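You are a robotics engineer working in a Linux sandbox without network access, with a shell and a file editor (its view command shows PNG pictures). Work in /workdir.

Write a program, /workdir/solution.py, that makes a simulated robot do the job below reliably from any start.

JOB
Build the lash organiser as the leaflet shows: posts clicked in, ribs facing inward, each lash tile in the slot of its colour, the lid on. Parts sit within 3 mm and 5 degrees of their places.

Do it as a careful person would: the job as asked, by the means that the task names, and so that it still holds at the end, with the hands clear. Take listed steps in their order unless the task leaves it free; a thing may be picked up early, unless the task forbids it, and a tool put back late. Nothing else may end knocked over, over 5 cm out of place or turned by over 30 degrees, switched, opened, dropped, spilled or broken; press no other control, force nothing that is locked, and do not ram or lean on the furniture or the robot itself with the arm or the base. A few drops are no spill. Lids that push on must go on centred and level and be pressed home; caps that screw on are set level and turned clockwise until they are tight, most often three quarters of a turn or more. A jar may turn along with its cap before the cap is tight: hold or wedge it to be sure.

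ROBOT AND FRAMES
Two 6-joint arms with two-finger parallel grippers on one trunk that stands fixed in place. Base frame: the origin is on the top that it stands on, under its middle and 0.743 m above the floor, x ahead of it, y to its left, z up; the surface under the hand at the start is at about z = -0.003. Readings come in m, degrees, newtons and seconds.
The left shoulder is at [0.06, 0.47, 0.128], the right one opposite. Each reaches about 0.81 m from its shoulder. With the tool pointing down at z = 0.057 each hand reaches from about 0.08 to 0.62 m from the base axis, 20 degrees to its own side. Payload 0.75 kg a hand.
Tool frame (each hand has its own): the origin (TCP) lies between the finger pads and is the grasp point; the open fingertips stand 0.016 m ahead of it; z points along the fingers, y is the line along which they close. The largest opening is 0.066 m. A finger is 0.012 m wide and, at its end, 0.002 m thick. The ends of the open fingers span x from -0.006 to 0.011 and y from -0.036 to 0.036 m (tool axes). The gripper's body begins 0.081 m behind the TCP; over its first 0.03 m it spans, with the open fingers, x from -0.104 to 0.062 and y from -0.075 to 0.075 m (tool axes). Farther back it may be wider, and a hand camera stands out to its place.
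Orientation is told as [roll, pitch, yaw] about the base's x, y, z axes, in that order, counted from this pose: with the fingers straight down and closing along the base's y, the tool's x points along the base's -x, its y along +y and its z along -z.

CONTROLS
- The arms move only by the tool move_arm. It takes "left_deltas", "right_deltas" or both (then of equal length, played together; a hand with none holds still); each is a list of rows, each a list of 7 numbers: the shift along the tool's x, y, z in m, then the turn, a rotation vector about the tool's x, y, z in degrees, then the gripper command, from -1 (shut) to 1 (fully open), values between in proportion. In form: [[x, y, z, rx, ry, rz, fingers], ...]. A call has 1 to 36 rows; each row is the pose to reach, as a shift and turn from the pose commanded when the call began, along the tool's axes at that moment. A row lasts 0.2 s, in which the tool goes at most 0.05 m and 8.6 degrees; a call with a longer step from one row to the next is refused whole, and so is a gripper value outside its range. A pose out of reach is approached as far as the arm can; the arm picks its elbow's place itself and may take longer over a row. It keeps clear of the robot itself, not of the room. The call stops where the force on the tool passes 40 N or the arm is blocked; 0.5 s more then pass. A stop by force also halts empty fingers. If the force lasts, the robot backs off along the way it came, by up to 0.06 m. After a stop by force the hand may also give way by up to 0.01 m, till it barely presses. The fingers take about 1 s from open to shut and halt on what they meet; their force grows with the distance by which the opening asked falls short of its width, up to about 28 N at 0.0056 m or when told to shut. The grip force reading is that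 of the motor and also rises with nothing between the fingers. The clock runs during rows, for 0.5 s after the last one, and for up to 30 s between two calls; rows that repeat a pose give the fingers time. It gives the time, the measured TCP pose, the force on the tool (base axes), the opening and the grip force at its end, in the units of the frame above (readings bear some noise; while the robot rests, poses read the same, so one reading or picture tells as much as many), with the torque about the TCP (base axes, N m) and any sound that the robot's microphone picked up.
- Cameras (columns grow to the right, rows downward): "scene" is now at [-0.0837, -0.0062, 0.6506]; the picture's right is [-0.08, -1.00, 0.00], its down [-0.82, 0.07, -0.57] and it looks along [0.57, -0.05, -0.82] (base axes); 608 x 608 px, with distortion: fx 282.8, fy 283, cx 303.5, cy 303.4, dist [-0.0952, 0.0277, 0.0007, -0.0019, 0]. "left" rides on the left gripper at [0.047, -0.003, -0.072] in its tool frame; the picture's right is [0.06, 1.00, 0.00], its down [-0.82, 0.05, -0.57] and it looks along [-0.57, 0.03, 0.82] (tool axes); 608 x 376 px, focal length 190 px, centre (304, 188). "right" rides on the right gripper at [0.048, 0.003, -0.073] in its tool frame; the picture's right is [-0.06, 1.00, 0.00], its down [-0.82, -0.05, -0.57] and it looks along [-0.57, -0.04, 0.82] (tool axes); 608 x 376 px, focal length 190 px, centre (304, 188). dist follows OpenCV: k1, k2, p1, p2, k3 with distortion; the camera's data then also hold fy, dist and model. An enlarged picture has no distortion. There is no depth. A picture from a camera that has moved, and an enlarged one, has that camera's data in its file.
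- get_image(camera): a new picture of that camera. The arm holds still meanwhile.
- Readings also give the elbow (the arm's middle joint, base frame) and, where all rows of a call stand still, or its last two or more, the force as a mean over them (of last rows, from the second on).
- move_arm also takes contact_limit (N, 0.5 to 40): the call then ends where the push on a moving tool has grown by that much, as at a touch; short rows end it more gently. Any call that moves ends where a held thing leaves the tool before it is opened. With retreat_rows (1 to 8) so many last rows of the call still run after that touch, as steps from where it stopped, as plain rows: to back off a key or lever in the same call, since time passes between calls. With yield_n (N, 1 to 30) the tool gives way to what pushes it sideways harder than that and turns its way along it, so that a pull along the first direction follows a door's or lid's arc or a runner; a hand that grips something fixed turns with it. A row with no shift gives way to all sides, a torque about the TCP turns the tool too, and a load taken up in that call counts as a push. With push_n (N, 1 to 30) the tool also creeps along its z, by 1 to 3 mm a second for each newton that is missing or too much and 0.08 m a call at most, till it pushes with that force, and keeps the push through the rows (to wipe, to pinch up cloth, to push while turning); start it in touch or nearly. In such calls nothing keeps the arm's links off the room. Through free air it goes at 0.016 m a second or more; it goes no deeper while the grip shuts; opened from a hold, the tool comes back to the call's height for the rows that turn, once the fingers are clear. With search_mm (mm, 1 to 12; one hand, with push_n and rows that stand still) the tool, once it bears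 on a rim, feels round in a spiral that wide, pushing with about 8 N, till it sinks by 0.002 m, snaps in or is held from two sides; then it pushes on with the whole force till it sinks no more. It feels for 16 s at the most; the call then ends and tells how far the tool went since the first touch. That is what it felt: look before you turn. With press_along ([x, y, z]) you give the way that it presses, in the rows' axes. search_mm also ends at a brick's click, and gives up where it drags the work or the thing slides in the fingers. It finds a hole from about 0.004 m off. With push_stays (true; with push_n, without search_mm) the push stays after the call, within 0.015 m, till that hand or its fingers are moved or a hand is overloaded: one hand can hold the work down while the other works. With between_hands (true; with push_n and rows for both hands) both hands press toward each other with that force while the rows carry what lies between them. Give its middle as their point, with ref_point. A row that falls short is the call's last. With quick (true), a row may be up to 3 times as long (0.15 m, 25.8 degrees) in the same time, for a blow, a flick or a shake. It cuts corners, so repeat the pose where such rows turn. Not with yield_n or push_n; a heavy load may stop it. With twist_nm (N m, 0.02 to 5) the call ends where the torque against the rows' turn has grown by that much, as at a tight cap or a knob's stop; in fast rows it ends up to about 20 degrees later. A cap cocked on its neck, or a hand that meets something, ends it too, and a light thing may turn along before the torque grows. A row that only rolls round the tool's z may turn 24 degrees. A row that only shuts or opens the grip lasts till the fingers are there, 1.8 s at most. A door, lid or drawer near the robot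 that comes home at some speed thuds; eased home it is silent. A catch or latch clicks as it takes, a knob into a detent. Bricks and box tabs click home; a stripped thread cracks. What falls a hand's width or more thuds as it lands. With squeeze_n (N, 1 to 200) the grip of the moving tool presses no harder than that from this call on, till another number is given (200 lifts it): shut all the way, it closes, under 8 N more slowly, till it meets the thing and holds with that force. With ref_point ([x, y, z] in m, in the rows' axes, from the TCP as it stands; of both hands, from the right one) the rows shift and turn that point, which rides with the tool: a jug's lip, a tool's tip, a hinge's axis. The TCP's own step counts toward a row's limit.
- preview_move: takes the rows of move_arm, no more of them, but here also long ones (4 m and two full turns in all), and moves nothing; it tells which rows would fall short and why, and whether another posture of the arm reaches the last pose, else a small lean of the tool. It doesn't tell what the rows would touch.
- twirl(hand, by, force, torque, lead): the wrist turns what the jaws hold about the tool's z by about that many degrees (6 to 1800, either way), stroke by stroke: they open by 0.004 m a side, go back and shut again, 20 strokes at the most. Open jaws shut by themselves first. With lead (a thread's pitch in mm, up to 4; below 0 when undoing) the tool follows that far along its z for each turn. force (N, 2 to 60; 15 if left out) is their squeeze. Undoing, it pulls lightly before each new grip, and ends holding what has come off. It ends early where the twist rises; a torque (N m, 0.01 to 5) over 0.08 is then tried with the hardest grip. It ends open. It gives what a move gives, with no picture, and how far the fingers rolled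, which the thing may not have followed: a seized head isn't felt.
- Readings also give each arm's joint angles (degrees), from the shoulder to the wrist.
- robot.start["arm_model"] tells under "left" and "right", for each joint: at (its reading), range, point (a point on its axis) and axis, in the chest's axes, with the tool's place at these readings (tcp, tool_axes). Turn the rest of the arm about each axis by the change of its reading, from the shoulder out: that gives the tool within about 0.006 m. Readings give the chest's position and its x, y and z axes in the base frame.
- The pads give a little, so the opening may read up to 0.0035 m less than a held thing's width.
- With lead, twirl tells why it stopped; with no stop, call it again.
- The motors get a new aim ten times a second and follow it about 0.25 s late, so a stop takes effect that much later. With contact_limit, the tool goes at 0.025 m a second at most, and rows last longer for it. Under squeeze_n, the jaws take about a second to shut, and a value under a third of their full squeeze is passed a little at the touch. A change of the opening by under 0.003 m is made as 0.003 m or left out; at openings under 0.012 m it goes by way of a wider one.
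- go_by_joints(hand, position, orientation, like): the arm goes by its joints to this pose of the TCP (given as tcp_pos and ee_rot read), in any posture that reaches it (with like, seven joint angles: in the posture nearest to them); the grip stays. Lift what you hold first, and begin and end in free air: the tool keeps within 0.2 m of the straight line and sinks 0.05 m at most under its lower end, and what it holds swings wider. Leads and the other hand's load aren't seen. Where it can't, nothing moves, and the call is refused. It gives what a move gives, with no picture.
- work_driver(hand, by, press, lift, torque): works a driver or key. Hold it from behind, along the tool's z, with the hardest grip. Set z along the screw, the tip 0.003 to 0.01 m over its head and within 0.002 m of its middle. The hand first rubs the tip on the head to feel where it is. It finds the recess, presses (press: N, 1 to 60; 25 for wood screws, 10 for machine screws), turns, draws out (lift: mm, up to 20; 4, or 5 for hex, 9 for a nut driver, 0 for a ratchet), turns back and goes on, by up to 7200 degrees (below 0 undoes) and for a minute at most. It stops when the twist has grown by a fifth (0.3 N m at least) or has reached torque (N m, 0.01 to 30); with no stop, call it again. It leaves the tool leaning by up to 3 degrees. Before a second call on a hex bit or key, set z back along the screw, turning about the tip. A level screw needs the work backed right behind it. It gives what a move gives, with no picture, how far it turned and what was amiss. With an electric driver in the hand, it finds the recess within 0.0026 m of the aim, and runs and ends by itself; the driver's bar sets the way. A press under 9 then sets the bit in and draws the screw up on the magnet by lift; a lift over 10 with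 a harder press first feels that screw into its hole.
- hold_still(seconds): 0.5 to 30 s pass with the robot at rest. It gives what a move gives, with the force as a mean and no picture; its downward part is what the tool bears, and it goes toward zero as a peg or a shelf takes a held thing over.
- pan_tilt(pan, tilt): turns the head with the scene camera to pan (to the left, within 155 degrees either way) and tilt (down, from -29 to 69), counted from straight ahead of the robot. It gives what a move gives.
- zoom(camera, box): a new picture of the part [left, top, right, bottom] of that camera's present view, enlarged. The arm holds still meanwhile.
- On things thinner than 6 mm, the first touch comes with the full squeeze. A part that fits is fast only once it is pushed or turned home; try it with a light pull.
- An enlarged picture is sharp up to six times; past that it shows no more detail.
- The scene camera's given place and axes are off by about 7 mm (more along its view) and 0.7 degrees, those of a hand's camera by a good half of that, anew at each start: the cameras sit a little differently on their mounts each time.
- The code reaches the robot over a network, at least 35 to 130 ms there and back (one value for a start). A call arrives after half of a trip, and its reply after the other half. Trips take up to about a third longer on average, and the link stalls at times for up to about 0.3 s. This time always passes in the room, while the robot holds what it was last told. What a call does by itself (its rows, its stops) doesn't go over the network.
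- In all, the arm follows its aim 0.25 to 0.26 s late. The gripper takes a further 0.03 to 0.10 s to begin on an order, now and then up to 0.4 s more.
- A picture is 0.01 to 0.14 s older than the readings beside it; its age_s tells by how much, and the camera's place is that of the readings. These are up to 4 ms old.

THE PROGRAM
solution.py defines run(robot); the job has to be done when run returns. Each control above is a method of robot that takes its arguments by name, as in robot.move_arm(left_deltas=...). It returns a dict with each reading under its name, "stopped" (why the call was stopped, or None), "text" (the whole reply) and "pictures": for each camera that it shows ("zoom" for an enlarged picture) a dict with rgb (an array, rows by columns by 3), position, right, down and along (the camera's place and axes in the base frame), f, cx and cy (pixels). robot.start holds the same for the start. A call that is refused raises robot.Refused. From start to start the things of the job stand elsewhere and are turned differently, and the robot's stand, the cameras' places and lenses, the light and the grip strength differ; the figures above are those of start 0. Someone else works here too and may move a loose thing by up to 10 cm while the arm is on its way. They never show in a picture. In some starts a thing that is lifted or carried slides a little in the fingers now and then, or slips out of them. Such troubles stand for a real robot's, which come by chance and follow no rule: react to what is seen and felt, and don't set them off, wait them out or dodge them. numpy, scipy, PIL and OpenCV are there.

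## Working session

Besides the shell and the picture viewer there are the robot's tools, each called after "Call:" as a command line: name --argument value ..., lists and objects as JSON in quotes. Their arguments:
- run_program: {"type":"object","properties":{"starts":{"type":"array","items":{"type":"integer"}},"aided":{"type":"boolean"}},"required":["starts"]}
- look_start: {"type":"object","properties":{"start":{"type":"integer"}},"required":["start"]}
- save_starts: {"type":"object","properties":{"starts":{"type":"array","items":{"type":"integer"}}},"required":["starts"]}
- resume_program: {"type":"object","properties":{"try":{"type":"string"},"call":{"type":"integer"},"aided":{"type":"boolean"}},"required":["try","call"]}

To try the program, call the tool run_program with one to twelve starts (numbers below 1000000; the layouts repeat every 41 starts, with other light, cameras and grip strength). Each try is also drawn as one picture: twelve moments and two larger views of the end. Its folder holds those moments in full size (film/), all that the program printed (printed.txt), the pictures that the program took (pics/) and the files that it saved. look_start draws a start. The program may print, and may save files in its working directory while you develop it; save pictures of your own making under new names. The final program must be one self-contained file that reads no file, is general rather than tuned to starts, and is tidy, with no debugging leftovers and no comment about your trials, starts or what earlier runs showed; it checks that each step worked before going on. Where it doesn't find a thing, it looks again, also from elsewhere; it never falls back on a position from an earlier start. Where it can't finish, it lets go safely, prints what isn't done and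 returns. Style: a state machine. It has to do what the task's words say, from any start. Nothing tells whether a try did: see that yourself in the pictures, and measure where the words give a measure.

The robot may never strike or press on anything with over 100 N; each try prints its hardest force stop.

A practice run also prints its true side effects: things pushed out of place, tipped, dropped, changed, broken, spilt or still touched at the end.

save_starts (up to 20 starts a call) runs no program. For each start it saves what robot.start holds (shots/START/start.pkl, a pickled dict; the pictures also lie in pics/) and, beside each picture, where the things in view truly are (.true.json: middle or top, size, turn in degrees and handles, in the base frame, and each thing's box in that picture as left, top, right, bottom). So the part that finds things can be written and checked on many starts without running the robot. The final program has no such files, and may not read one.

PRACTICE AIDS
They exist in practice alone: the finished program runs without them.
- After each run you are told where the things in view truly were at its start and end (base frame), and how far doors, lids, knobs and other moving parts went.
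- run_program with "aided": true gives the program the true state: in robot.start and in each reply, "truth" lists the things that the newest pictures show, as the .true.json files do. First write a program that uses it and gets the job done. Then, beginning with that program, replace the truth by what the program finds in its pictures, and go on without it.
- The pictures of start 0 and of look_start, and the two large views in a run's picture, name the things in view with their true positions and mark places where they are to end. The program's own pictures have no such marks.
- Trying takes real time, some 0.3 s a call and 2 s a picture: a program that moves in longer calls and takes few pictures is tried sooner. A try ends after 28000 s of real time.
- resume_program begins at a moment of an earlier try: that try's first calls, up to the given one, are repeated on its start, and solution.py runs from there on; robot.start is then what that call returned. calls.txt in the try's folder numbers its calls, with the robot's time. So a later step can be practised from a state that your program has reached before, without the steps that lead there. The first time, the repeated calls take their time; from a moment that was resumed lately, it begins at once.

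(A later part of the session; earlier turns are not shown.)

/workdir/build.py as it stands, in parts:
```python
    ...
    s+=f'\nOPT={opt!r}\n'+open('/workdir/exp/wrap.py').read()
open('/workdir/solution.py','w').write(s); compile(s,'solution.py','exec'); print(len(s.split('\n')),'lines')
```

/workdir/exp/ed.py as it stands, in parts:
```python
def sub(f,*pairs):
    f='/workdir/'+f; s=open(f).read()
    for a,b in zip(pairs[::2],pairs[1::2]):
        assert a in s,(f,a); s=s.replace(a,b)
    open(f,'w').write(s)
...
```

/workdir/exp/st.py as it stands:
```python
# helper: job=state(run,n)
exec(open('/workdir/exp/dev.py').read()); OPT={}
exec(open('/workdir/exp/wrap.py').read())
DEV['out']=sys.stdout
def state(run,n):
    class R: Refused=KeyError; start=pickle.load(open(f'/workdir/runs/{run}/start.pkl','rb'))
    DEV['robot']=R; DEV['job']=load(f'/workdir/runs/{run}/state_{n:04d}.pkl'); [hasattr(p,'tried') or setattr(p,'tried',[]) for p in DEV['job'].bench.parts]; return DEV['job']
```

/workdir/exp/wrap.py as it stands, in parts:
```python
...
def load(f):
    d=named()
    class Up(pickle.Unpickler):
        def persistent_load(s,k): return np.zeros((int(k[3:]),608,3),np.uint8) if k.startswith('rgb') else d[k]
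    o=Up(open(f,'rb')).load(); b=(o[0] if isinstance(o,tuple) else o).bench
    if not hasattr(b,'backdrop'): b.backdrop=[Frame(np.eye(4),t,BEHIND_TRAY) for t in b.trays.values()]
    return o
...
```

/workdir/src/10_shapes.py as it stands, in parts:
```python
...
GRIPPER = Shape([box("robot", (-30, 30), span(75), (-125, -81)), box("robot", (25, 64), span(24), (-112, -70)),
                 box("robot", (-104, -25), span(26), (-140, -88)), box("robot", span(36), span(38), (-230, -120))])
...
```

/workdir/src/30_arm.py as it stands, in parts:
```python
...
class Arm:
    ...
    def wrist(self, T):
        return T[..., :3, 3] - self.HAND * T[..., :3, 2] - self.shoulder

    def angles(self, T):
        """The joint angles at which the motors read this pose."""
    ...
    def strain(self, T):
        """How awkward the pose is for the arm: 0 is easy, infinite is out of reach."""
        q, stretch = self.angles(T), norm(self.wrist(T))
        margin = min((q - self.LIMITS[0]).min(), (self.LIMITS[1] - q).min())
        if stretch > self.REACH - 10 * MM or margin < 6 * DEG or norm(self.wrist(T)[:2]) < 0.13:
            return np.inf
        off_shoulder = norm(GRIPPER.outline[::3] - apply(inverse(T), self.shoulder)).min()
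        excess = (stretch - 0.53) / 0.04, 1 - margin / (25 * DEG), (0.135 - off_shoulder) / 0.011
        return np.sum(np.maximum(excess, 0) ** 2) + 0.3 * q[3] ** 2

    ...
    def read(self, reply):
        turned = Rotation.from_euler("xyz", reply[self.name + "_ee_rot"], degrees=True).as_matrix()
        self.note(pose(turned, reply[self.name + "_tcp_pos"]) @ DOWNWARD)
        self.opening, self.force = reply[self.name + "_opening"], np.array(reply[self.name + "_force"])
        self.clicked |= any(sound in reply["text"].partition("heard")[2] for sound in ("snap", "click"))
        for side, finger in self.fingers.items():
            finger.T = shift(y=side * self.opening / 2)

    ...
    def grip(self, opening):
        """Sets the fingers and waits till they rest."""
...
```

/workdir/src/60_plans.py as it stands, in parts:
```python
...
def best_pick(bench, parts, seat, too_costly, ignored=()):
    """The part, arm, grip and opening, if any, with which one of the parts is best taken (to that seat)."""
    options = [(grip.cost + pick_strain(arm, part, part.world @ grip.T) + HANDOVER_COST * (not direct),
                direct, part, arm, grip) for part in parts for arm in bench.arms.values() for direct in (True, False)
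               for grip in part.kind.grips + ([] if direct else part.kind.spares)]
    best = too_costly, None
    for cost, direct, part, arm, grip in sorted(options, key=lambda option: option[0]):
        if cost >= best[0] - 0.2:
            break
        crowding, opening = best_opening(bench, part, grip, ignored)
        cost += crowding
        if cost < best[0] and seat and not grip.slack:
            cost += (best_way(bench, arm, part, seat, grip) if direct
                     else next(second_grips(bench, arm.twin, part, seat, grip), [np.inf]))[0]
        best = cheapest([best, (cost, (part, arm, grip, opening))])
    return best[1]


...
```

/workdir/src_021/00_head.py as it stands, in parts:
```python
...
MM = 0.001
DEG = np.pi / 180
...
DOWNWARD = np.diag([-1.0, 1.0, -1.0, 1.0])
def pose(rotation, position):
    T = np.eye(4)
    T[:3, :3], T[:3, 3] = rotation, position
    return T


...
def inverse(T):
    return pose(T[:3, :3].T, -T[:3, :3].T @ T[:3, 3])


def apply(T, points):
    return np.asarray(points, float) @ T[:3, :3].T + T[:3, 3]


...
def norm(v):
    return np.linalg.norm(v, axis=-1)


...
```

```bash
cd /workdir && cat exp/p1.py exp/pp.py exp/ppall.py exp/opt.py; ./lg 027_start170 60 215 'fit ok'
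```

```text
exec(open('/workdir/exp/st.py').read())
for a in sys.argv[1:]:
    r,n=a.split(':'); j=state(r,int(n)); b=j.bench; seat=[s for s in b.seats if s.part is None][0]
    for lim in (21,16+5*j.setbacks):
        t=time.time()
        try: part,arm,grip,op=plan_pick(b,seat,lim); print(a,lim,part.name,arm.name,gs(grip),op,'%.0fs'%(time.time()-t))
        except TypeError: print(a,lim,'NO WAY')
# pp.py RUN:N ... plans the pick and the chain of handovers
exec(open('/workdir/exp/st.py').read())
def chain(b,seat,limit=60):
    t=time.time()
    try: part,arm,grip,op=plan_pick(b,seat,limit)
    except TypeError as e: return 'NO WAY'
    T=part.world@grip.T
    out=f"{part.name} {arm.name} {gs(grip)} w{grip.width/MM:.0f} crowd {best_opening(b,part,grip,())[0]:.1f} strain {pick_strain(arm,part,T):.1f} room {b.clearance(hand_at(T,op),part)/MM:.1f} low {(min(apply(A,s.outline)[:,2].min() for A,s in hand_at(T,op))-b.level)/MM:.1f}"
    for k in range(6):
        if part.name!=seat.name or grip.slack: break
        if best_way(b,arm,part,seat,grip)[1] is not None: break
        try: grip,_=plan_handover(b,arm,part,seat,grip)
        except Setback: out+=' NOHANDOVER'; break
        arm=arm.twin; out+=' > '+gs(grip)[5:]
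    else: out+=' LOOP'
    return out+f' {time.time()-t:.1f}s'
if __name__=='__main__':
  for a in sys.argv[1:]:
    r,n=a.split(':'); j=state(r,int(n)); b=j.bench; seat=[s for s in b.seats if s.part is None][0]
    p=b.loose(seat.name)[0]; print(a,apply(p.world,p.shape.centre)/MM,b.level/MM,p.world[2,:3],'\n  ',chain(b,seat))
exec(open('/workdir/exp/st.py').read())
import re
same=0
for d in sorted(glob.glob('/workdir/runs/02[01]_*'))[int(sys.argv[1])::2]:
    run=os.path.basename(d)
    if run.endswith('128'): continue
    txt=open(d+'/dev.txt').read()
    for m in re.finditer(r'\[(\d+)\] pick ([a-z ]+) at .*\] (left|right) (pads .*) open (\d+)',txt):
        try: j=state(run,int(m[1]))
        except Exception as e: print(run,e); break
        b=j.bench; seats=[s for s in b.seats if s.part is None]; name=seats[0].name; sh=b.arms[kind_of(name).hand].shoulder
        seat=max((s for s in seats if s.name==name),key=lambda s:norm((b.foot.world@s.T)[:3,3]-sh))
        try: part,arm,grip,op=plan_pick(b,seat,16+5*j.setbacks); new=f'{part.name} {arm.name} {gs(grip)} {op/MM:.0f}'
        except TypeError: new='NO WAY'
        old=f'{m[2]} {m[3]} {m[4]} {m[5]}'
        if new!=old: print(run,m[1],old,'=>',new,flush=True)
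        else: same+=1
print('same',same)
# opt.py RUN N : lists the grips for the next part
exec(open('/workdir/exp/st.py').read())
j=state(sys.argv[1],int(sys.argv[2])); b=j.bench; seat=[s for s in b.seats if s.part is None][0]
for part in b.loose(seat.name):
    part.kind=kind_of(part.name); print(part.name,apply(part.world,part.shape.centre)/MM,part.world[:3,2],'level',b.level/MM); L=[]
    for arm in b.arms.values():
      for g in part.kind.grips+part.kind.spares:
        T=part.world@g.T; s=pick_strain(arm,part,T)
        if s<9:
            c,op=best_opening(b,part,g,()); h=hand_at(T,op)
            d=min([(separation(h,[(t.world,t.shape)]),t.name) for t in b.things(part)]+[(separation(h,[(np.eye(4),SURROUNDINGS)]),'surr')])
            L.append((s+c+g.cost,f"{arm.name} {gs(g)} q {np.round(arm.angles(T)/DEG)} strain {s:.1f} crowd {c:.1f} op {op/MM:.0f} {d[0]/MM:.1f} {d[1]} seat {best_way(b,arm,part,seat,g)[0]:.1f}"))
    for c,l in sorted(L)[:int(sys.argv[3]) if len(sys.argv)>3 else 6]: print('  ',l)
[60] grip 17.2 [0.1 -0.2 1.2]
[61] carry 
[65] seen [3.1 -0.6 32.0 0.2 -4.9 -0.0] inhand [-0.2 -0.0 1.3 0.2 -4.9 0.0] open 17.2
[65] enter 
[70] poise calls 4 above 5.9 [0.4 0.3 14.7 0.0 -0.6 -0.0]
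[73] dip [-0.3 -0.5 4.1 -0.4 -0.0 -0.0] F [-3.1 3.6 3.1]
[73] push_down 
[78] SOUND heard: snap
[79] press True calls 6 [-2.8 -0.1 -1.1 -0.2 0.5 -0.3] F [[-3.1, 3.6, 3.1], [4.0, -4.9, 7.7], [2.3, -4.0, 7.8], [0.2, -1.8, 11.8], [1.1, -2.5, 16.5], [-0.5, -2.5, 16.5], 
[79] release 
[81] inspect 
[84] settled post [0.3 -0.0 0.1 -0.2 -0.2 -0.8]
[84] choose done 1 foot [283.9 -46.3 6.0] 179.4 t=297 cpu=11
[84] pick post at [101.5 185.5 -1.2] axis [0.0 -1. 0.0] left pads [0. 0. 33.] tilt -52 open 30 q [-84. 33. 95. 2. 90. 4.]
[90] poise calls 1 above 6.8 [0.5 -1.8 7.2]
[91] dip [0.4 -0.1 1.3] F [-0.8 2.5 2.6]
[93] grip 17.2 [0.4 0.0 0.8]
[94] carry 
[99] seen [-2.5 0.1 27.1 -0.2 0.7 0.2] inhand [1.6 0.0 2.3 -0.1 1.1 -0.1] open 17.2
[99] enter 
[101] poise calls 1 above 4.1 [0.5 -0.7 13.4 -0.4 0.3 -0.0]
[104] dip [2.1 -0.2 8.0 -0.0 0.3 0.4] F [-1.5 4.9 5.6]
[104] back_out 
[105] carry 
[108] seen [2.1 0.9 24.8 0.1 0.3 0.6] inhand [1.6 0.0 2.3 -0.1 1.1 -0.1] open 17.2
[108] enter 
[111] poise calls 2 above 4.1 [-0.3 -0.3 12.7 -0.4 0.7 0.0]
[113] dip [1.3 0.7 6.6 -0.0 0.7 0.4] F [1. 17.9 3.9]
[113] push_down 
[122] press False calls 9 [-0.4 0.5 1.0 -0.0 1.6 0.2] F [[1.0, 17.9, 3.9], [0.4, 3.3, 4.0], [-0.9, -9.3, 9.8], [0.8, 8.3, 9.8], [0.6, 8.7, 10.5], [1.5, 8.0, 10.3], [1.6, 
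[125] seen [-0.1 0.4 1.2 -0.5 1.2 0.3] inhand [1.6 0.0 2.2 0.1 0.8 -0.5] open 17.2
[135] press False calls 10 [-0.6 0.3 0.7 -0.6 2.0 0.6] F [[-0.4, -12.4, 11.5], [3.1, 7.2, 9.9], [2.7, 6.6, 10.5], [2.7, 7.0, 10.5], [2.9, 6.5, 10.9], [3.0, 6.2, 10.6], [3
[138] seen [-0.1 0.4 1.1 -0.9 1.4 0.5] inhand [1.5 0.0 2.2 0.3 0.2 -0.6] open 17.2
[138] back_out 
[139] carry 
[145] seen [-0.1 -1.3 30.7 0.2 -1.5 0.0] inhand [2.6 0.0 3.5 0.1 -1.6 -0.3] open 17.2
[145] enter 
[149] poise calls 3 above 3.8 [-0.3 -0. 12.5 -0.3 -0.1 0.1]
[152] dip [-0.0 0.3 1.0 0.4 -0.4 -0.2 ] F [0.9 11.2 2.3]
[152] push_down 
[161] press False calls 9 [-0.0 -0.1 0.8 0.2 -0.2 0.0] F [[0.9, 11.2, 2.3], [-0.6, -10.9, 9.2], [1.7, 9.6, 10.5], [-0.5, -7.2, 15.9], [1.0, 10.4, 14.3], [1.2, 9.2, 15.4],
[164] seen [-0.3 -0.0 1.2 0.2 -0.2 0.1] inhand [2.6 0.0 3.4 0.0 -1.5 -0.3] open 17.2
[174] press False calls 10 [-0.1 -0.7 0.8 0.0 0.9 0.4] F [[0.4, -3.1, 16.4], [1.1, 10.6, 15.6], [1.5, 10.6, 16.1], [0.7, 11.0, 16.0], [1.6, 9.5, 15.2], [1.1, 9.1, 15.9], 
[177] seen [-0.2 -0.3 1.1 0.1 0.8 0.4] inhand [2.6 0.0 3.4 -0.0 -1.6 -0.2] open 17.2
[177] back_out 
[178] carry 
[184] seen [9.6 -10.7 32.5 -1.7 -7.2 2.3] inhand [2.0 -0.1 3.9 1.6 -8.9 -1.4 ] open 17.2
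[184] enter 
[188] poise calls 3 above 2.8 [0.0 -0.1 11.8 -0.4 -0.2 0.0]
[191] dip [0.3 0.0 3.8 0.1 -0.4 -0.0] F [0.7 5.7 1.8]
[191] push_down 
[196] SOUND heard: snap
[197] press True calls 6 [0.2 -0.4 -0.3 -0.1 -0.0 -0.1 ] F [[0.7, 5.7, 1.8], [0.7, 3.1, 5.2], [1.4, 6.7, 9.3], [0.6, -5.5, 13.7], [0.5, 5.1, 15.7], [0.0, -6.9, 20.6], [-0
[197] release 
[199] inspect 
[202] settled post [0.0 0.0 0.1 0.0 0.1 0.0]
[202] choose done 2 foot [280.2 -40.7 6.6] 176.1 t=634 cpu=18
[202] pick post at [162.7 182.1 3.3] axis [0.2 0.9 0.0] left pads [-8. 0. 14.] tilt 90 open 30 q [-72. 2. 131. 6. 45. 29.]
[208] fit no sup 0.6 sur 2.3 n 625 foot:0.8/47 *post:0.0/55
[213] poise calls 2 above 5.5 [0.3 -2.3 5.4]
[214] dip [-0.3 -0.8 0.6] F [-0.9 4.4 1.6]
```

```bash
cd /workdir/v && python3 ../exp/opt.py 027_start169 408 14; python3 ../exp/opt.py 027_start170 437 8;  python3 ../exp/opt.py 027_start174 143 8; python3 ../exp/opt.py 027_start169 210 8; grep -h "pick end panel" ../runs/02[0137]*/dev.txt | sed -E 's/ +/ /g; s/\[ /[/g' | awk '{gsub(/[\[\]]/,""); x=$6; y=$7; d=sqrt((x-60)^2+(y+470)^2); if(d<200) print int(d), $0}' | sort -n | cut -c1-170 | head -30
```

```text
end panel [ 209.88 -412.8    15.93] [ 0.01 -0.    1.  ] level -11.250580578705396
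   right pads [-31.   0.  31.] tilt 22 q [ 46.  -7. 142. -15.  64. -30.] strain 0.2 crowd 0.0 op 16 15.9 panel tray seat inf
   right pads [-31.   0.  31.] tilt -22 q [ 45.  -8. 143. -15.  64. 150.] strain 0.6 crowd 0.0 op 16 15.7 panel tray seat inf
   right pads [-31.   0.  31.] tilt 45 q [ 55.  10. 133. -21.  79. -18.] strain 0.0 crowd 0.0 op 16 13.1 panel tray seat inf
   right pads [-31.   0.  31.] tilt -45 q [ 54.   9. 133. -21.  79. 162.] strain 0.5 crowd 0.0 op 16 11.9 panel tray seat inf
   right pads [-31.   0.  31.] tilt -45 q [ 54.   9. 133. -21.  79. 162.] strain 0.5 crowd 0.0 op 16 11.9 panel tray seat inf
   right pads [-8.  0. 27.] tilt -38 q [ 50.   1. 140. -21.  72. 158.] strain 0.4 crowd 0.0 op 16 9.6 panel tray seat inf
   right pads [ 0.  0. 27.] tilt -38 q [ 48.   1. 142. -22.  72. 157.] strain 1.2 crowd 0.0 op 16 8.8 panel tray seat inf
   right pads [-16.   0.  27.] tilt -30 q [ 47.  -4. 142. -19.  68. 154.] strain 0.8 crowd 0.0 op 16 9.2 panel tray seat inf
   right pads [-16.   0.  27.] tilt -38 q [ 51.   2. 139. -21.  73. 158.] strain 0.3 crowd 0.0 op 16 9.6 panel tray seat inf
   right pads [-8.  0. 27.] tilt -30 q [ 46.  -5. 143. -19.  67. 153.] strain 2.1 crowd 0.0 op 16 9.3 panel tray seat inf
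   right pads [-16.   0.  27.] tilt 25 q [ 46.  -6. 143. -17.  64. -29.] strain 1.2 crowd 0.0 op 16 9.8 panel tray seat inf
   right pads [ 8.  0. 27.] tilt -38 q [ 47.  -0. 143. -23.  71. 157.] strain 2.7 crowd 0.0 op 16 9.1 panel tray seat inf
   right pads [ 0.  0. 27.] tilt -30 q [ 45.  -6. 145. -20.  67. 152.] strain 4.0 crowd 0.0 op 16 9.9 panel tray seat inf
   right pads [-8.  0. 27.] tilt 25 q [ 44.  -7. 145. -17.  64. -30.] strain 2.7 crowd 0.0 op 16 10.3 panel tray seat inf
end panel [ 210.5  -410.04   18.46] [0. 0. 1.] level -9.112998717850648
   right pads [-31.   0.  31.] tilt 22 q [ 48.  -8. 142. -16.  64. -31.] strain 0.5 crowd 0.0 op 16 16.2 panel tray seat inf
   right pads [-31.   0.  31.] tilt 45 q [ 58.   9. 134. -22.  79. -19.] strain 0.0 crowd 0.0 op 16 13.2 panel tray seat inf
   right pads [-31.   0.  31.] tilt -45 q [ 57.   8. 134. -22.  79. 161.] strain 0.4 crowd 0.0 op 16 12.4 panel tray seat inf
   right pads [-31.   0.  31.] tilt -45 q [ 57.   8. 134. -22.  79. 161.] strain 0.4 crowd 0.0 op 16 12.4 panel tray seat inf
   right pads [-31.   0.  31.] tilt -22 q [ 48.  -9. 143. -16.  64. 148.] strain 1.2 crowd 0.0 op 16 16.0 panel tray seat inf
   right pads [-8.  0. 27.] tilt -38 q [ 52.   0. 141. -23.  72. 157.] strain 0.8 crowd 0.0 op 16 9.5 panel tray seat inf
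   right pads [-16.   0.  27.] tilt -38 q [ 53.   1. 140. -22.  73. 157.] strain 0.3 crowd 0.0 op 16 10.1 panel tray seat inf
   right pads [-16.   0.  27.] tilt -30 q [ 49.  -5. 143. -20.  68. 152.] strain 1.4 crowd 0.0 op 16 9.1 panel tray seat inf
post [116.4  339.47   4.49] [-0.93 -0.37  0.  ] level -4.556110079073186
   left pads [ 0.  0. 42.] tilt -45 ASKEW q [-106.    9.  142.   22.   71.   15.] strain 0.7 crowd 0.2 op 42 11.3 surr seat 0.5
   left pads [ 0.  0. 42.] tilt -45 ASKEW q [-96.  12. 137.  15.  75.  12.] strain 0.0 crowd 0.2 op 56 11.6 surr seat 0.5
   left pads [ 0.  0. 29.] tilt -45 ASKEW q [-94.  11. 139.  17.  74.  13.] strain 0.0 crowd 0.2 op 56 7.3 surr seat 0.5
   left pads [ 0.  0. 16.] tilt -45 ASKEW q [-91.  11. 140.  19.  73.  14.] strain 0.1 crowd 0.2 op 56 4.8 surr seat 0.8
   left pads [ 0.  0. 29.] tilt -45 ASKEW q [-103.    8.  143.   24.   70.   16.] strain 2.4 crowd 0.2 op 42 6.4 surr seat 0.5
   left pads [ 0. -0. 29.] tilt 45 ASKEW q [-103.    7.  144.   24.   71. -163.] strain 4.5 crowd 0.4 op 42 6.7 surr seat 0.5
   left pads [ 0.  0. 16.] tilt -45 ASKEW q [-101.    8.  145.   26.   69.   17.] strain 4.8 crowd 0.2 op 42 4.0 surr seat 0.7
   left pads [ 0.  0. 29.] tilt -135 ASKEW q [-34.   7. 144. -24.  71. 163.] strain 4.9 crowd 0.5 op 38 2.9 surr seat inf
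post [194.95 352.65  -2.13] [ 0.1   0.99 -0.  ] level -11.56168433922791
   left pads [-7.42  0.   43.  ] tilt 112 q [-54.  -5. 146.  17.  57.  30.] strain 1.6 crowd 0.4 op 30 2.4 tile tray seat inf
   left pads [-7.42  0.   43.  ] tilt -112 q [ -54.   -7.  147.   17.   58. -149.] strain 3.5 crowd 0.5 op 30 2.3 tile tray seat inf
   left pads [ 0. -0. 42.] tilt 112 ASKEW q [-42.   0. 141.   6.  60.  10.] strain 0.1 crowd 0.0 op 56 7.5 surr seat inf
   left pads [-8.  0. 14.] tilt 90 q [-44. -15. 151.  -0.  44.  52.] strain 4.8 crowd 0.4 op 30 2.4 tile tray seat inf
   left pads [ 0.  0. 42.] tilt 112 ASKEW q [-48.  -1. 143.  11.  59.  18.] strain 0.1 crowd 0.9 op 42 2.9 tile tray seat inf
   left pads [-8.  0. 14.] tilt -90 q [ -43.  -16.  152.   -0.   44. -127.] strain 6.8 crowd 0.4 op 30 2.4 tile tray seat inf
   left pads [-7.42  0.   11.  ] tilt 112 q [-59.  -1. 141.  15.  59.  27.] strain 0.1 crowd 7.3 op 30 0.3 tile tray seat inf
   left pads [-7.42  0.   21.  ] tilt 112 q [-58.  -3. 143.  16.  59.  28.] strain 0.1 crowd 7.4 op 30 0.3 tile tray seat inf
160 408 pick end panel at 209.75 -412.8 -5.07 axis 0.01 -0. 1.  right pads -31. 0. 35. tilt 0 ASKEW open 22 q 19. -3. 138. 11. 69. -72.
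161 325 pick end panel at 220.44 -451.04 -1.99 axis 0. 0. 1. right pads -31. 0. 31. tilt 45 open 16 q 49. 6. 138. -26. 76. -21.
161 437 pick end panel at 210.44 -410.05 -2.54 axis 0. 0. 1. right pads -31. 0. 35. tilt 0 ASKEW open 22 q 21. -4. 137. 10. 70. -73.
166 358 pick end panel at 198.96 -378.64 2.05 axis 0. 0. 1. right pads 16. 0. 27. tilt -30 open 16 q 50. -6. 143. -17. 70. 156.
168 443 pick end panel at 227.03 -444.77 2.26 axis 0. 0. 1. right pads -31. 0. 31. tilt 45 open 16 q 49. 7. 136. -26. 77. -22.
169 443 pick end panel at 217.95 -408.2 -2.2  axis 0. 0. 1. right pads 16. 0. 27. tilt -30 open 16 q 43. -8. 146. -23. 66. 148.
170 500 pick end panel at 203.06 -378.09 3.01 axis 0. 0. 1. right pads 16. 0. 27. tilt -30 open 16 q 50. -6. 142. -18. 70. 155.
175 422 pick end panel at 234.31 -446.71 1.16 axis 0. -0. 1. right pads 16. 0. 27. tilt -30 open 16 q 31. -9. 147. -26. 64. 142.
176 437 pick end panel at 234.09 -441.82 -0.68 axis -0.04 -0. 1.  right pads -31. 0. 31. tilt 45 open 16 q 50. 7. 137. -28. 76. -20.
179 411 pick end panel at 236.24 -437.01 1.02 axis -0. 0. 1. right pads 16. 0. 27. tilt -30 open 16 q 33. -8. 146. -26. 65. 144.
180 439 pick end panel at 240.94 -473.44 4.66 axis 1. -0.06 -0.01 right pads -31. 3. 21. tilt 63 open 54 q -21. -9. 147. 14. 46. 62.
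183 336 pick end panel at 239.72 -435.31 -1.52 axis 0. -0. 1. right pads 0. 0. 27. tilt -20 open 16 q 30. -12. 146. -20. 59. 134.
187 431 pick end panel at 213.9 -363.1 -2.48 axis -0. -0. 1. right pads 0. 0. 27. tilt -20 open 16 q 49. -8. 142. -15. 62. 146.
188 472 pick end panel at 247.86 -450.29 8.12 axis 0.99 0.12 0.01 right pads 31. 3. 21. tilt 0 open 54 q 8. -13. 147. 10. 45. -96.
189 399 pick end panel at 240.48 -411.15 -2.66 axis 0. -0. 1. right pads 0. 0. 27. tilt -20 open 16 q 36. -10. 144. -19. 59. 136.
190 312 pick end panel at 219.94 -366.25 -1.57 axis 0.01 0. 1.  right pads 16. 0. 27. tilt -30 open 16 q 50. -3. 140. -21. 68. 151.
190 383 pick end panel at 247.34 -434.56 3.03 axis 0. 0. 1. right pads 0. 0. 27. tilt -20 open 16 q 29. -12. 144. -20. 60. 133.
193 482 pick end panel at 244.45 -412.75 4.46 axis -0. 0. 1. right pads 0. 0. 27. tilt -20 open 16 q 35. -11. 143. -19. 60. 135.
193 513 pick end panel at 245.3 -414.66 4.29 axis -0. 0. 1. right pads 0. 0. 27. tilt 12 open 16 q 29. -14. 145. -13. 56. -54.
194 367 pick end panel at 241.05 -400.22 -3.9  axis 0. 0. 1. right pads 8. 0. 27. tilt -20 open 16 q 35. -9. 143. -18. 60. 139.
194 435 pick end panel at 245.24 -412.11 4.73 axis 0. 0. 1. right pads 0. 0. 27. tilt -20 open 16 q 35. -11. 143. -19. 61. 135.
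194 465 pick end panel at 245.75 -411.85 4.71 axis -0. 0. 1. right pads 0. 0. 27. tilt 12 open 16 q 30. -14. 145. -13. 56. -54.
196 280 pick end panel at 217.61 -352.81 -3.52 axis 0. 0. 1. right pads 8. 0. 27. tilt -20 open 16 q 49. -7. 141. -15. 62. 147.
```

```bash
cd /workdir/v && cat ../exp/st.py; cat > ../exp/pr.py <<'E'
exec(open('/workdir/exp/st.py').read())
run=sys.argv[1]; L=pickle.load(open(f'/workdir/runs/{run}/log.pkl','rb')); h=sys.argv[2]
for rng in sys.argv[3:]:
  a,b=map(int,rng.split('-'))
  for i in range(a-1,b):
    n,k,r=L[i]
    if 'time' in r:
        rows=k.get(h+'_deltas'); print(i+1,np.array(r[h+'_tcp_pos'])*1000,np.array(r[h+'_joint angles']),'F',r[h+'_force'],'T',r[h+'_torque'],np.array(rows[-1][:6])*[1000,1000,1000,1,1,1] if rows else '')
  print()
E
python3 ../exp/pr.py 027_start170 left 113-135 152-161 191-197
```

```text
# helper: job=state(run,n)
exec(open('/workdir/exp/dev.py').read()); OPT={}
exec(open('/workdir/exp/wrap.py').read())
DEV['out']=sys.stdout
def state(run,n):
    class R: Refused=KeyError; start=pickle.load(open(f'/workdir/runs/{run}/start.pkl','rb'))
    DEV['robot']=R; DEV['job']=load(f'/workdir/runs/{run}/state_{n:04d}.pkl'); [hasattr(p,'tried') or setattr(p,'tried',[]) for p in DEV['job'].bench.parts]; return DEV['job']
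113 [179.4 -89.3  67. ] [ 93.5  51.6   0.   52.5 -50.3  84.4 104.6] F [1.0, 17.9, 3.9] T [-0.16, 0.05, -0.09] [ 0.52  0.03  1.96 -0.13  0.04 -0.1 ]
114 [178.2 -89.5  62. ] [ 93.4  51.7   0.   52.7 -49.5  83.8 104.7] F [0.4, 3.3, 4.0] T [-0.08, -0.06, 0.05] [ 7.77  2.62  2.95 -0.69  1.39  0.24]
115 [178.3 -89.6  61.5] [ 93.4  51.8   0.   52.7 -49.5  83.8 104.8] F [-0.9, -9.3, 9.8] T [-0.13, -0.15, -0.01] [ 6.11  1.54  3.82 -0.48  0.48  0.49]
116 [178.4 -89.5  61.5] [ 93.4  51.7   0.   52.9 -49.6  83.7 104.9] F [0.8, 8.3, 9.8] T [-0.38, -0.29, -0.12] [ 6.07  1.55  3.86 -0.48  0.48  0.48]
117 [178.4 -89.5  61.5] [ 93.4  51.7   0.   52.9 -49.6  83.7 104.9] F [0.6, 8.7, 10.5] T [-0.37, -0.26, -0.09] [ 6.03  1.56  3.9  -0.49  0.48  0.47]
118 [178.4 -89.5  61.5] [ 93.4  51.7   0.   52.9 -49.6  83.7 104.9] F [1.5, 8.0, 10.3] T [-0.39, -0.3, -0.11] [22.97  7.05 11.61 -2.1   2.28  1.74]
119 [178.4 -89.5  61.5] [ 93.4  51.7   0.   52.9 -49.6  83.7 104.9] F [1.6, 8.7, 9.6] T [-0.35, -0.23, -0.12] [29.01  8.95 15.28 -2.6   2.76  2.2 ]
120 [178.4 -89.5  61.5] [ 93.4  51.7   0.   52.9 -49.5  83.7 104.9] F [0.9, 8.7, 9.7] T [-0.35, -0.23, -0.14] [35.03 10.94 18.92 -3.09  3.23  2.66]
121 [178.4 -89.5  61.5] [ 93.4  51.7   0.   52.9 -49.5  83.7 104.9] F [1.9, 8.2, 10.1] T [-0.35, -0.28, -0.11] [41.01 13.02 22.53 -3.6   3.71  3.11]
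122 [178.3 -89.4  61.6] [ 93.4  51.6   0.   53.  -49.5  83.6 104.8] F [-0.1, -9.4, 3.0] T [-0.03, -0.26, 0.1] [-13.07  -3.51 -10.72   1.25  -0.12  -1.44]
126 [178.4 -89.4  61.5] [ 93.3  51.6   0.   52.8 -49.1  83.6 104.8] F [-0.4, -12.4, 11.5] T [0.0, -0.4, 0.09] [15.9   4.8   9.62 -1.29  1.37  1.24]
127 [178.3 -89.3  61.5] [ 93.2  51.5   0.   53.  -49.   83.4 104.9] F [3.1, 7.2, 9.9] T [-0.34, -0.4, -0.2] [ 6.02  1.62  3.89 -0.49  0.47  0.48]
128 [178.3 -89.2  61.5] [ 93.2  51.5   0.   53.  -49.   83.4 104.9] F [2.7, 6.6, 10.5] T [-0.38, -0.37, -0.21] [14.97  3.83  6.75 -1.06  1.59  0.98]
129 [178.3 -89.2  61.5] [ 93.2  51.5   0.   53.  -49.   83.4 104.9] F [2.7, 7.0, 10.5] T [-0.37, -0.39, -0.22] [20.98  5.55 10.51 -1.48  2.06  1.51]
130 [178.3 -89.2  61.5] [ 93.2  51.5   0.   53.  -49.   83.5 104.9] F [2.9, 6.5, 10.9] T [-0.32, -0.4, -0.2] [26.96  7.45 14.25 -1.98  2.53  1.98]
131 [178.3 -89.2  61.5] [ 93.2  51.5   0.   53.  -49.   83.5 104.9] F [3.0, 6.2, 10.6] T [-0.34, -0.39, -0.22] [32.88  9.45 18.02 -2.49  2.9   2.43]
132 [178.3 -89.2  61.5] [ 93.2  51.5   0.   53.  -49.   83.5 104.9] F [3.3, 6.5, 10.0] T [-0.34, -0.38, -0.15] [38.81 11.53 21.71 -3.    3.36  2.88]
133 [178.3 -89.2  61.5] [ 93.2  51.5   0.   53.  -49.   83.5 104.9] F [2.4, 6.4, 10.1] T [-0.35, -0.37, -0.18] [44.7  13.71 25.37 -3.51  3.83  3.33]
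134 [178.2 -89.2  61.5] [ 93.2  51.5   0.   53.  -49.   83.5 104.9] F [2.5, 6.9, 10.5] T [-0.33, -0.36, -0.15] [50.56 15.97 29.   -4.03  4.29  3.76]
135 [178.4 -89.3  61.7] [ 93.2  51.5   0.   52.7 -48.7  83.6 104.6] F [1.2, -3.6, 4.4] T [-0.05, -0.39, 0.06] [-12.91  -3.59 -10.86   1.27  -0.12  -1.42]

152 [176.5 -88.9  63.5] [ 93.4  51.1   0.   53.2 -48.8  83.5 103.6] F [0.9, 11.2, 2.3] T [-0.09, 0.09, 0.01] [ 1.6  -0.22  1.41  0.08 -0.11  0.18]
153 [176.5 -89.2  63.2] [ 93.4  51.1   0.   53.4 -48.8  83.3 103.6] F [-0.6, -10.9, 9.2] T [0.22, -0.05, 0.09] [ 9.98  1.95  4.71 -0.49  1.28  0.54]
154 [176.5 -89.2  63.2] [ 93.4  51.    0.   53.4 -48.8  83.3 103.6] F [1.7, 9.6, 10.5] T [-0.17, -0.23, -0.14] [ 5.99  1.5   3.93 -0.48  0.48  0.46]
155 [176.5 -89.3  63.1] [ 93.4  51.    0.   53.5 -48.8  83.2 103.6] F [-0.5, -7.2, 15.9] T [0.27, -0.15, 0.11] [ 5.95  1.51  3.97 -0.49  0.48  0.46]
156 [176.5 -89.4  63.1] [ 93.4  51.3   0.   52.9 -48.7  83.6 103.6] F [1.0, 10.4, 14.3] T [-0.15, -0.3, -0.08] [ 5.9   1.52  4.01 -0.49  0.48  0.45]
157 [176.5 -89.4  63.1] [ 93.4  51.3   0.   52.9 -48.7  83.6 103.6] F [1.2, 9.2, 15.4] T [-0.13, -0.3, -0.09] [27.14  7.27 14.33 -1.88  2.95  1.83]
158 [176.5 -89.4  63.1] [ 93.4  51.3   0.   52.9 -48.7  83.6 103.6] F [-0.3, 8.7, 14.0] T [-0.16, -0.3, -0.07] [33.1   9.13 18.04 -2.38  3.43  2.27]
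159 [176.5 -89.4  63.1] [ 93.4  51.3   0.   52.9 -48.7  83.6 103.6] F [1.4, 9.6, 14.5] T [-0.16, -0.3, -0.08] [39.04 11.08 21.73 -2.88  3.9   2.71]
160 [176.5 -89.4  63.1] [ 93.4  51.3   0.   52.9 -48.7  83.6 103.6] F [0.5, 9.8, 14.6] T [-0.15, -0.25, -0.06] [44.95 13.12 25.38 -3.39  4.37  3.15]
161 [176.6 -89.3  63.3] [ 93.3  51.2   0.   52.9 -48.6  83.6 103.6] F [0.7, -1.1, 6.1] T [0.04, -0.38, 0.1] [-12.94  -3.28 -10.9    1.28  -0.14  -1.42]

191 [172.6 -78.6  67.6] [ 92.   46.3   0.   58.  -41.8  80.5  98.9] F [0.7, 5.7, 1.8] T [0.05, 0.0, -0.02] [ 0.58 -0.27  0.66  0.04 -0.1   0.1 ]
192 [172.3 -78.6  64.8] [ 91.9  46.3   0.   58.4 -41.6  79.9  99. ] F [0.7, 3.1, 5.2] T [-0.27, -0.05, -0.09] [ 8.35  2.27  4.62 -0.58  1.22  0.39]
193 [172.2 -78.5  64.7] [ 91.9  46.3   0.   58.4 -41.6  79.9  99.1] F [1.4, 6.7, 9.3] T [-0.3, -0.19, -0.22] [ 5.27  1.35  4.35 -0.53  0.45  0.38]
194 [172.2 -78.5  64.7] [ 91.9  46.4   0.   58.4 -41.6  80.   99.2] F [0.6, -5.5, 13.7] T [0.03, -0.25, -0.01] [ 5.23  1.36  4.37 -0.53  0.45  0.38]
195 [172.1 -78.9  64.4] [ 91.9  46.5   0.   58.3 -41.6  80.   99.2] F [0.5, 5.1, 15.7] T [-0.27, -0.2, -0.07] [ 5.19  1.37  4.4  -0.54  0.45  0.37]
196 [172.6 -79.1  63.4] [ 91.9  46.5   0.   58.3 -41.6  79.9  99.3] F [0.0, -6.9, 20.6] T [-0.04, -0.09, -0.11] [ 5.14  1.38  4.42 -0.54  0.45  0.37]
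197 [172.7 -79.   63.5] [ 91.9  46.5   0.   58.4 -41.7  79.8  99.4] F [-0.9, -13.7, 1.8] T [0.18, 0.19, -0.08] [-31.81  -7.98 -27.12   3.72  -2.71  -2.69]
```

```bash
cd /workdir/v && cat > ../exp/oor.py <<'E'
import pickle,glob,re,sys,os
from collections import Counter
for d in sorted(glob.glob('/workdir/runs/02[0137]_*')):
    try: L=pickle.load(open(d+'/log.pkl','rb'))
    except Exception: continue
    hits=[(i+1,r) for i,(n,k,r) in enumerate(L) if 'out of reach' in r['text']]
    if hits:
        print(os.path.basename(d),[i for i,_ in hits]); 
        print('    ',Counter(re.sub(r'[\d.]+','#',l)[:230] for _,r in hits for l in r['text'].split('\n') if 'out of reach' in l).most_common(2))
E
python3 ../exp/oor.py; ls ../runs/027_start170/fit_012* ../runs/027_start170/fit_013*
```

```text
027_start170 [117, 118, 119, 120, 121, 127, 128, 129, 130, 131, 132, 133, 134, 156, 157, 158, 159, 160, 166, 167, 168, 169, 170, 171, 172, 173]
     [("left hand out of reach, approached as far as the arm can: row # (row #: the arm would meet the robot's body; short by # m and # degrees)", 26)]
../runs/027_start170/fit_0125_ok.jpg
../runs/027_start170/fit_0138_ok.jpg
```

View /workdir/runs/027_start170/film/04_220s.png

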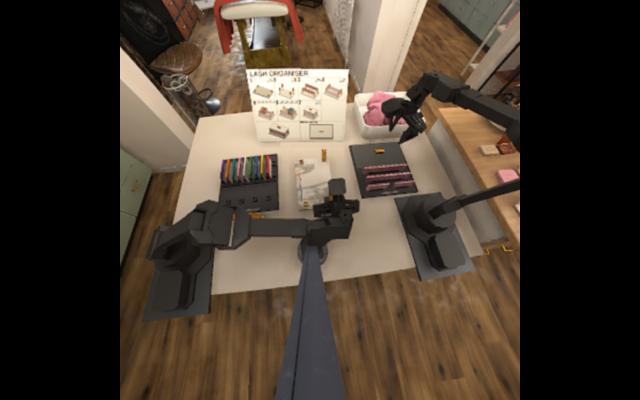

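```bash
cd /workdir/v && cp -r ../src ../src_027 && cat ../exp/ed.py && cat > ../exp/mast.py <<'E'
exec(open('/workdir/exp/st.py').read())
j=state('027_start170',84); out=[]
for d in sorted(glob.glob('/workdir/runs/02[0137]_*')+glob.glob('/workdir/runs/01[69]_*')):
    try: L=pickle.load(open(d+'/log.pkl','rb'))
    except Exception: continue
    best={}
    for i,(n,k,r) in enumerate(L):
        if 'time' not in r: continue
        for name,a in j.bench.arms.items():
            T=pose(Rotation.from_euler('xyz',r[name+'_ee_rot'],degrees=True).as_matrix(),r[name+'_tcp_pos'])@DOWNWARD
            w=a.wrist(T); g=norm(a.shoulder[:2]+np.linspace(0,1,50)[:,None]*w[:2]).min()
            best[name]=min(best.get(name,(9,)),(round(g*1000),i+1))
    if best: out.append((min(best.values()),os.path.basename(d),best))
for o in sorted(out)[:16]: print(o[1:])
print(len(out))
E
python3 ../exp/mast.py
```

```text
def sub(f,*pairs):
    f='/workdir/'+f; s=open(f).read()
    for a,b in zip(pairs[::2],pairs[1::2]):
        assert a in s,(f,a); s=s.replace(a,b)
    open(f,'w').write(s)
def cut(f,a,b,new):
    f='/workdir/'+f; s=open(f).read(); i=s.index(a); j=s.index(b,i) if b else len(s); open(f,'w').write(s[:i]+new+s[j:])
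('016_start41', {'left': (9,), 'right': (9,)})
('016_start42', {'left': (9,), 'right': (9,)})
('016_start43', {'left': (9,), 'right': (9,)})
('016_start45', {'left': (9,), 'right': (9,)})
('016_start46', {'left': (9,), 'right': (9,)})
('016_start48', {'left': (9,), 'right': (9,)})
('016_start50', {'left': (9,), 'right': (9,)})
('016_start51', {'left': (9,), 'right': (9,)})
('016_start56', {'left': (9,), 'right': (9,)})
('016_start57', {'left': (9,), 'right': (9,)})
('019_start44', {'left': (9,), 'right': (9,)})
('019_start51', {'left': (9,), 'right': (9,)})
('019_start58', {'left': (9,), 'right': (9,)})
('019_start82', {'left': (9,), 'right': (9,)})
('019_start83', {'left': (9,), 'right': (9,)})
('019_start84', {'left': (9,), 'right': (9,)})
68
```

```bash
cd /workdir/v && sed -i 's/(9,))/(999,))/' ../exp/mast.py && python3 ../exp/mast.py
```

```text
('027_start170', {'left': (29, 95), 'right': (194, 332)})
('021_start132', {'left': (34, 93), 'right': (182, 242)})
('023_start141', {'left': (42, 93), 'right': (215, 284)})
('023_start137', {'left': (51, 108), 'right': (184, 257)})
('016_start41', {'left': (61, 130), 'right': (209, 321)})
('027_start168', {'left': (134, 452), 'right': (69, 133)})
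('021_start126', {'left': (81, 52), 'right': (148, 468)})
('019_start86', {'left': (128, 459), 'right': (81, 114)})
('023_start126', {'left': (82, 52), 'right': (147, 475)})
('023_start127', {'left': (135, 554), 'right': (84, 61)})
('021_start127', {'left': (134, 595), 'right': (84, 72)})
('027_start166', {'left': (86, 89), 'right': (157, 201)})
('020_start85', {'left': (87, 53), 'right': (148, 367)})
('027_start167', {'left': (95, 53), 'right': (143, 366)})
('016_start45', {'left': (97, 126), 'right': (146, 292)})
('027_start171', {'left': (128, 414), 'right': (97, 395)})
68
```

```bash
cd /workdir/v && python3 - <<'E'
exec(open('/workdir/exp/ed.py').read())
sub('src/30_arm.py','''        q, stretch = self.angles(T), norm(self.wrist(T))
        margin = min((q - self.LIMITS[0]).min(), (self.LIMITS[1] - q).min())
        if stretch > self.REACH - 10 * MM or margin < 6 * DEG or norm(self.wrist(T)[:2]) < 0.13:
            return np.inf
        off_shoulder = norm(GRIPPER.outline[::3] - apply(inverse(T), self.shoulder)).min()
        excess = (stretch - 0.53) / 0.04, 1 - margin / (25 * DEG), (0.135 - off_shoulder) / 0.011
''','''        q, wrist = self.angles(T), self.wrist(T)
        margin = min((q - self.LIMITS[0]).min(), (self.LIMITS[1] - q).min())
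        off_mast = norm(self.shoulder[:2] + np.linspace(0, wrist[:2], 30)).min()
        if norm(wrist) > self.REACH - 10 * MM or margin < 6 * DEG or norm(wrist[:2]) < 0.13 or off_mast < 0.045:
            return np.inf
        off_shoulder = norm(GRIPPER.outline[::3] - apply(inverse(T), self.shoulder)).min()
        excess = ((norm(wrist) - 0.53) / 0.04, 1 - margin / (25 * DEG),
                  (0.135 - off_shoulder) / 0.011, (0.08 - off_mast) / 0.02)
''')
sub('src/60_plans.py','''               for grip in part.kind.grips + ([] if direct else part.kind.spares)]''','''               for grip in part.kind.grips + ([] if direct else part.kind.spares) if part.strayed or not grip.slack]''')
E
python3 ../exp/pp.py 027_start169:408 027_start170:437
sed -i "s#runs/02\[01\]_\*#runs/02[07]_*#" ../exp/ppall.py
(timeout 560 python3 ../exp/ppall.py 0 > pp0.txt &  timeout 560 python3 ../exp/ppall.py 1 > pp1.txt; wait); cat pp0.txt pp1.txt | sed -E 's/ +/ /g'
```

```text
027_start169:408 [ 209.88 -412.8    15.93] -11.250580578705396 [ 0.   -0.01  1.  ] 
   end panel right pads [-31.   0.  31.] tilt 45 w4 crowd 0.0 strain 0.0 room 13.1 low 31.0 > [-31.   0.  11.] tilt 180 > [16.  0. 27.] tilt -30 2.5s
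027_start170:437 [ 210.5  -410.04   18.46] -9.112998717850648 [ 0. -0.  1.] 
   end panel right pads [-31.   0.  31.] tilt 45 w4 crowd 0.0 strain 0.0 room 13.2 low 31.4 > [-31.   0.  11.] tilt 180 > [16.  0. 27.] tilt -30 1.9s
020_start98 362 white tile left pads [ 0. 0. 50.] tilt -20 10 => white tile left pads [ 0. 0. 50.] tilt -10 13
027_start170 84 post left pads [ 0. 0. 33.] tilt -52 30 => post left pads [ 0. 0. 14.] tilt -90 30
027_start170 437 end panel right pads [-31. 0. 35.] tilt 0 ASKEW 22 => end panel right pads [-31. 0. 31.] tilt 45 16
same 226
020_start93 418 white tile left pads [ 0. 0. 50.] tilt -20 10 => white tile left pads [ 0. 0. 50.] tilt -10 13
020_start99 80 post right pads [ 0. 0. 42.] tilt -52 30 => post right pads [ 0. 0. 33.] tilt -44 23
027_start169 408 end panel right pads [-31. 0. 35.] tilt 0 ASKEW 22 => end panel right pads [-31. 0. 31.] tilt 45 16
same 206
```

```bash
cd /workdir && python3 build.py final && awk 'length>120{print FILENAME":"FNR": "length": "$0}' src/*.py; python3 - <<'E'
import ast,re,collections
s=open('/workdir/solution.py').read(); t=ast.parse(s)
names=collections.Counter(re.findall(r'[A-Za-z_]\w*',re.sub(r'""".*?"""|#.*?\n','',s,flags=re.S)))
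defs=set()
for n in ast.walk(t):
    if isinstance(n,(ast.FunctionDef,ast.ClassDef)): defs.add(n.name)
    if isinstance(n,ast.Name) and isinstance(n.ctx,ast.Store): defs.add(n.id)
    if isinstance(n,ast.Attribute) and isinstance(n.ctx,ast.Store): defs.add(n.attr)
    if isinstance(n,ast.arg): defs.add(n.arg)
    if isinstance(n,ast.alias): defs.add(n.asname or n.name)
print('once:',[d for d in defs if names[d]==1])
loads={n.attr for n in ast.walk(t) if isinstance(n,ast.Attribute) and isinstance(n.ctx,ast.Load)}
print('attrs never read:',{n.attr for n in ast.walk(t) if isinstance(n,ast.Attribute) and isinstance(n.ctx,ast.Store)}-loads)
for f in ast.walk(t):
    if isinstance(f,ast.FunctionDef):
        st={n.id for n in ast.walk(f) if isinstance(n,ast.Name) and isinstance(n.ctx,ast.Store)}|{a.arg for a in f.args.args}
        ld={n.id for n in ast.walk(f) if isinstance(n,ast.Name) and isinstance(n.ctx,ast.Load)}
        if st-ld-{'_','self'}: print('unused in',f.name,st-ld-{'_','self'})
print(re.findall(r'.*(?:truth|open\(|pickle|trial|earlier|debug|TODO).*',s))
E
sed -n 15,92p src/20_vision.py
```

```text
1965 lines
src/10_shapes.py:35: 125:     return material, [*itertools.product((x0 + bevel, x1 - bevel), y, z), *itertools.product(x, (y0 + bevel, y1 - bevel), z)]
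src/20_vision.py:322: 135:         turned, shifted = Rotation.from_rotvec(0.2 * steps[0] * [tumbles, tumbles, 1]) * turns[kept], middles[kept] + 7 * MM * steps[1]
src/20_vision.py:331: 121:         if all(norm((T - other)[:3, 3]) > 6 * MM or np.abs(np.diag(inverse(T) @ other)).min() < 0.98 for other in poses):
src/40_parts.py:17: 126:                  @ turn(y=tilt * DEG) @ shift(*-PADS - shallow * MM * UP), width * MM, 0.3 * number + cost + abs(shallow) / 8)
src/40_parts.py:80: 122:     "side panel": Kind("right", 1, grips(8.5, [(x, 2.25, 24) for x in (10, -10)], PLATE_TILTS), plate_spares(8.5, 97, 42),
src/40_parts.py:83: 124:     "end panel": Kind("right", 2, grips(4, [(x, 0, 27) for x in (0, 8, -8, 16, -16)], PLATE_TILTS), plate_spares(4, 45, 42),
src/60_plans.py:55: 124:         hand = hand_at(T, opening, grip.width) + hand_at(backed(T, 20 * MM), opening) + hand_at(backed(T, 40 * MM), opening)
src/60_plans.py:66: 121:     seating, spares = ([other for other in others if -0.9 < other.T[:3, 2] @ grip.T[:3, 2] < 0.35 and other.width < 0.02]
src/70_job.py:150: 128:         self.seat = max((seat for seat in seats if seat.name == name), key=lambda seat: norm((foot @ seat.T)[:3, 3] - shoulder))
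src/70_job.py:293: 123:         points = np.vstack([apply(T, part.shape.outline) for T in [part.world] + [foot.world @ self.way for foot in also]])
src/70_job.py:313: 127:         return self.part.kind.entry + corner[2] - apply(inverse(self.bench.foot.world @ self.way) @ self.part.world, corner)[2]
once: ['surprise']
attrs never read: {'surprise'}
['        trial = scores(turned, shifted)', '        better = (trial > best[kept])[:, None]', '        middles, best = np.where(better, shifted, middles[kept]), np.maximum(trial, best[kept])']
    """An undistorted picture and the frame of the camera that took it."""

    def __init__(self, picture, camera, grey):
        self.colour = picture["rgb"].astype(np.float32) / np.float32(grey)
        self.f, self.centre = picture["f"], np.array([picture["cx"], picture["cy"]]) - 0.5
        self.size = np.array(self.colour.shape[1::-1])
        self.camera, self.masks, self.blinding = camera, {}, 255 / np.float32(grey)

    def pixels(self, local):
        return self.f * local[..., :2] / np.maximum(local[..., 2:], 1e-4) + self.centre

    def project(self, points):
        return self.pixels(apply(inverse(self.camera.world), points))

    def rays(self, pixels):
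        return np.c_[(np.reshape(pixels, (-1, 2)) - self.centre) / self.f, np.ones(np.size(pixels) // 2)]

    def on_level(self, pixels, z):
        """Where the pixels' rays meet the level z."""
        T = self.camera.world
        rays = self.rays(pixels) @ T[:3, :3].T
        return T[:3, 3] + rays * ((z - T[2, 3]) / np.minimum(rays[:, 2], -1e-3))[:, None]

    def inside(self, pixels, margin=0):
        return np.all((pixels >= margin) & (pixels <= self.size - 1 - margin), axis=-1)

    def sample(self, pixels, image=None):
        """Values of the picture at a grid of pixels."""
        return cv2.remap(self.colour if image is None else image, np.float32(pixels), None,
                         cv2.INTER_LINEAR, borderMode=cv2.BORDER_REPLICATE)

    def likeness(self, colour, material):
        """Like the plain likeness, but glare may be gold too."""
        glare = np.clip(((colour / self.blinding)[..., :2].min(-1) - 0.9) / 0.07, 0, 0.8)
        return np.maximum(likeness(colour, material), glare * (material == GOLD))

    def mask(self, material):
        if material not in self.masks:
            self.masks[material] = likeness(cv2.GaussianBlur(self.colour, (0, 0), 0.7), MATERIALS.index(material))
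        return self.masks[material]

    def silhouette(self, bodies):
        """A picture that is 1 where the bodies' coloured solids are."""
        image = np.zeros(self.colour.shape[:2], np.float32)
        for body in bodies:
            for material, corners in zip(body.shape.material, body.shape.corners):
                if material >= GOLD:
                    outline = np.int32(np.clip(self.project(apply(body.world, corners)), -9999, 9999))
                    cv2.fillConvexPoly(image, cv2.convexHull(outline), 1.0)
        return cv2.dilate(image, np.ones((3, 3)))

    def cast(self, pixels, bodies, sees_glass):
        """For each pixel the depth, body, material and face normal that the models predict."""
        rays = self.rays(pixels)
        depth, normal = np.full(len(rays), 9.0), np.zeros((len(rays), 3))
        owner, material = np.full(len(rays), -1), np.zeros(len(rays), int)
        to_camera = inverse(self.camera.world)
        for number, body in enumerate(bodies):
            T, shape = to_camera @ body.world, body.shape
            bounds = apply(T, shape.bounds)
            outline = self.pixels(bounds)
            low, high = outline.min(1), outline.max(1)
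            solids = np.flatnonzero((bounds[..., 2].max(1) > 0) & np.all((high > 0) & (low < self.size), axis=1))
            u, v = pixels[:, :1], pixels[:, 1:]
            ray, solid = np.nonzero((u >= low[solids, 0]) & (u <= high[solids, 0])
                                    & (v >= low[solids, 1]) & (v <= high[solids, 1])
                                    & (sees_glass[:, None] | (shape.material[solids] != GLASS)))
            if not len(ray):
                continue
            solid = solids[solid]
            normals = shape.planes[..., :3] @ T[:3, :3].T
            heights = normals @ T[:3, 3] - shape.planes[..., 3]
            slope = np.einsum("nkj,nj->nk", normals[solid], rays[ray]) + 1e-12
            reach = heights[solid] / slope
            entries = np.where(slope < 0, reach, -np.inf)
            face, entry = entries.argmax(1), entries.max(1)
            hits = np.flatnonzero((entry > 0.005) & (entry < np.where(slope > 0, reach, np.inf).min(1))
                                  & (entry < depth[ray]))
```

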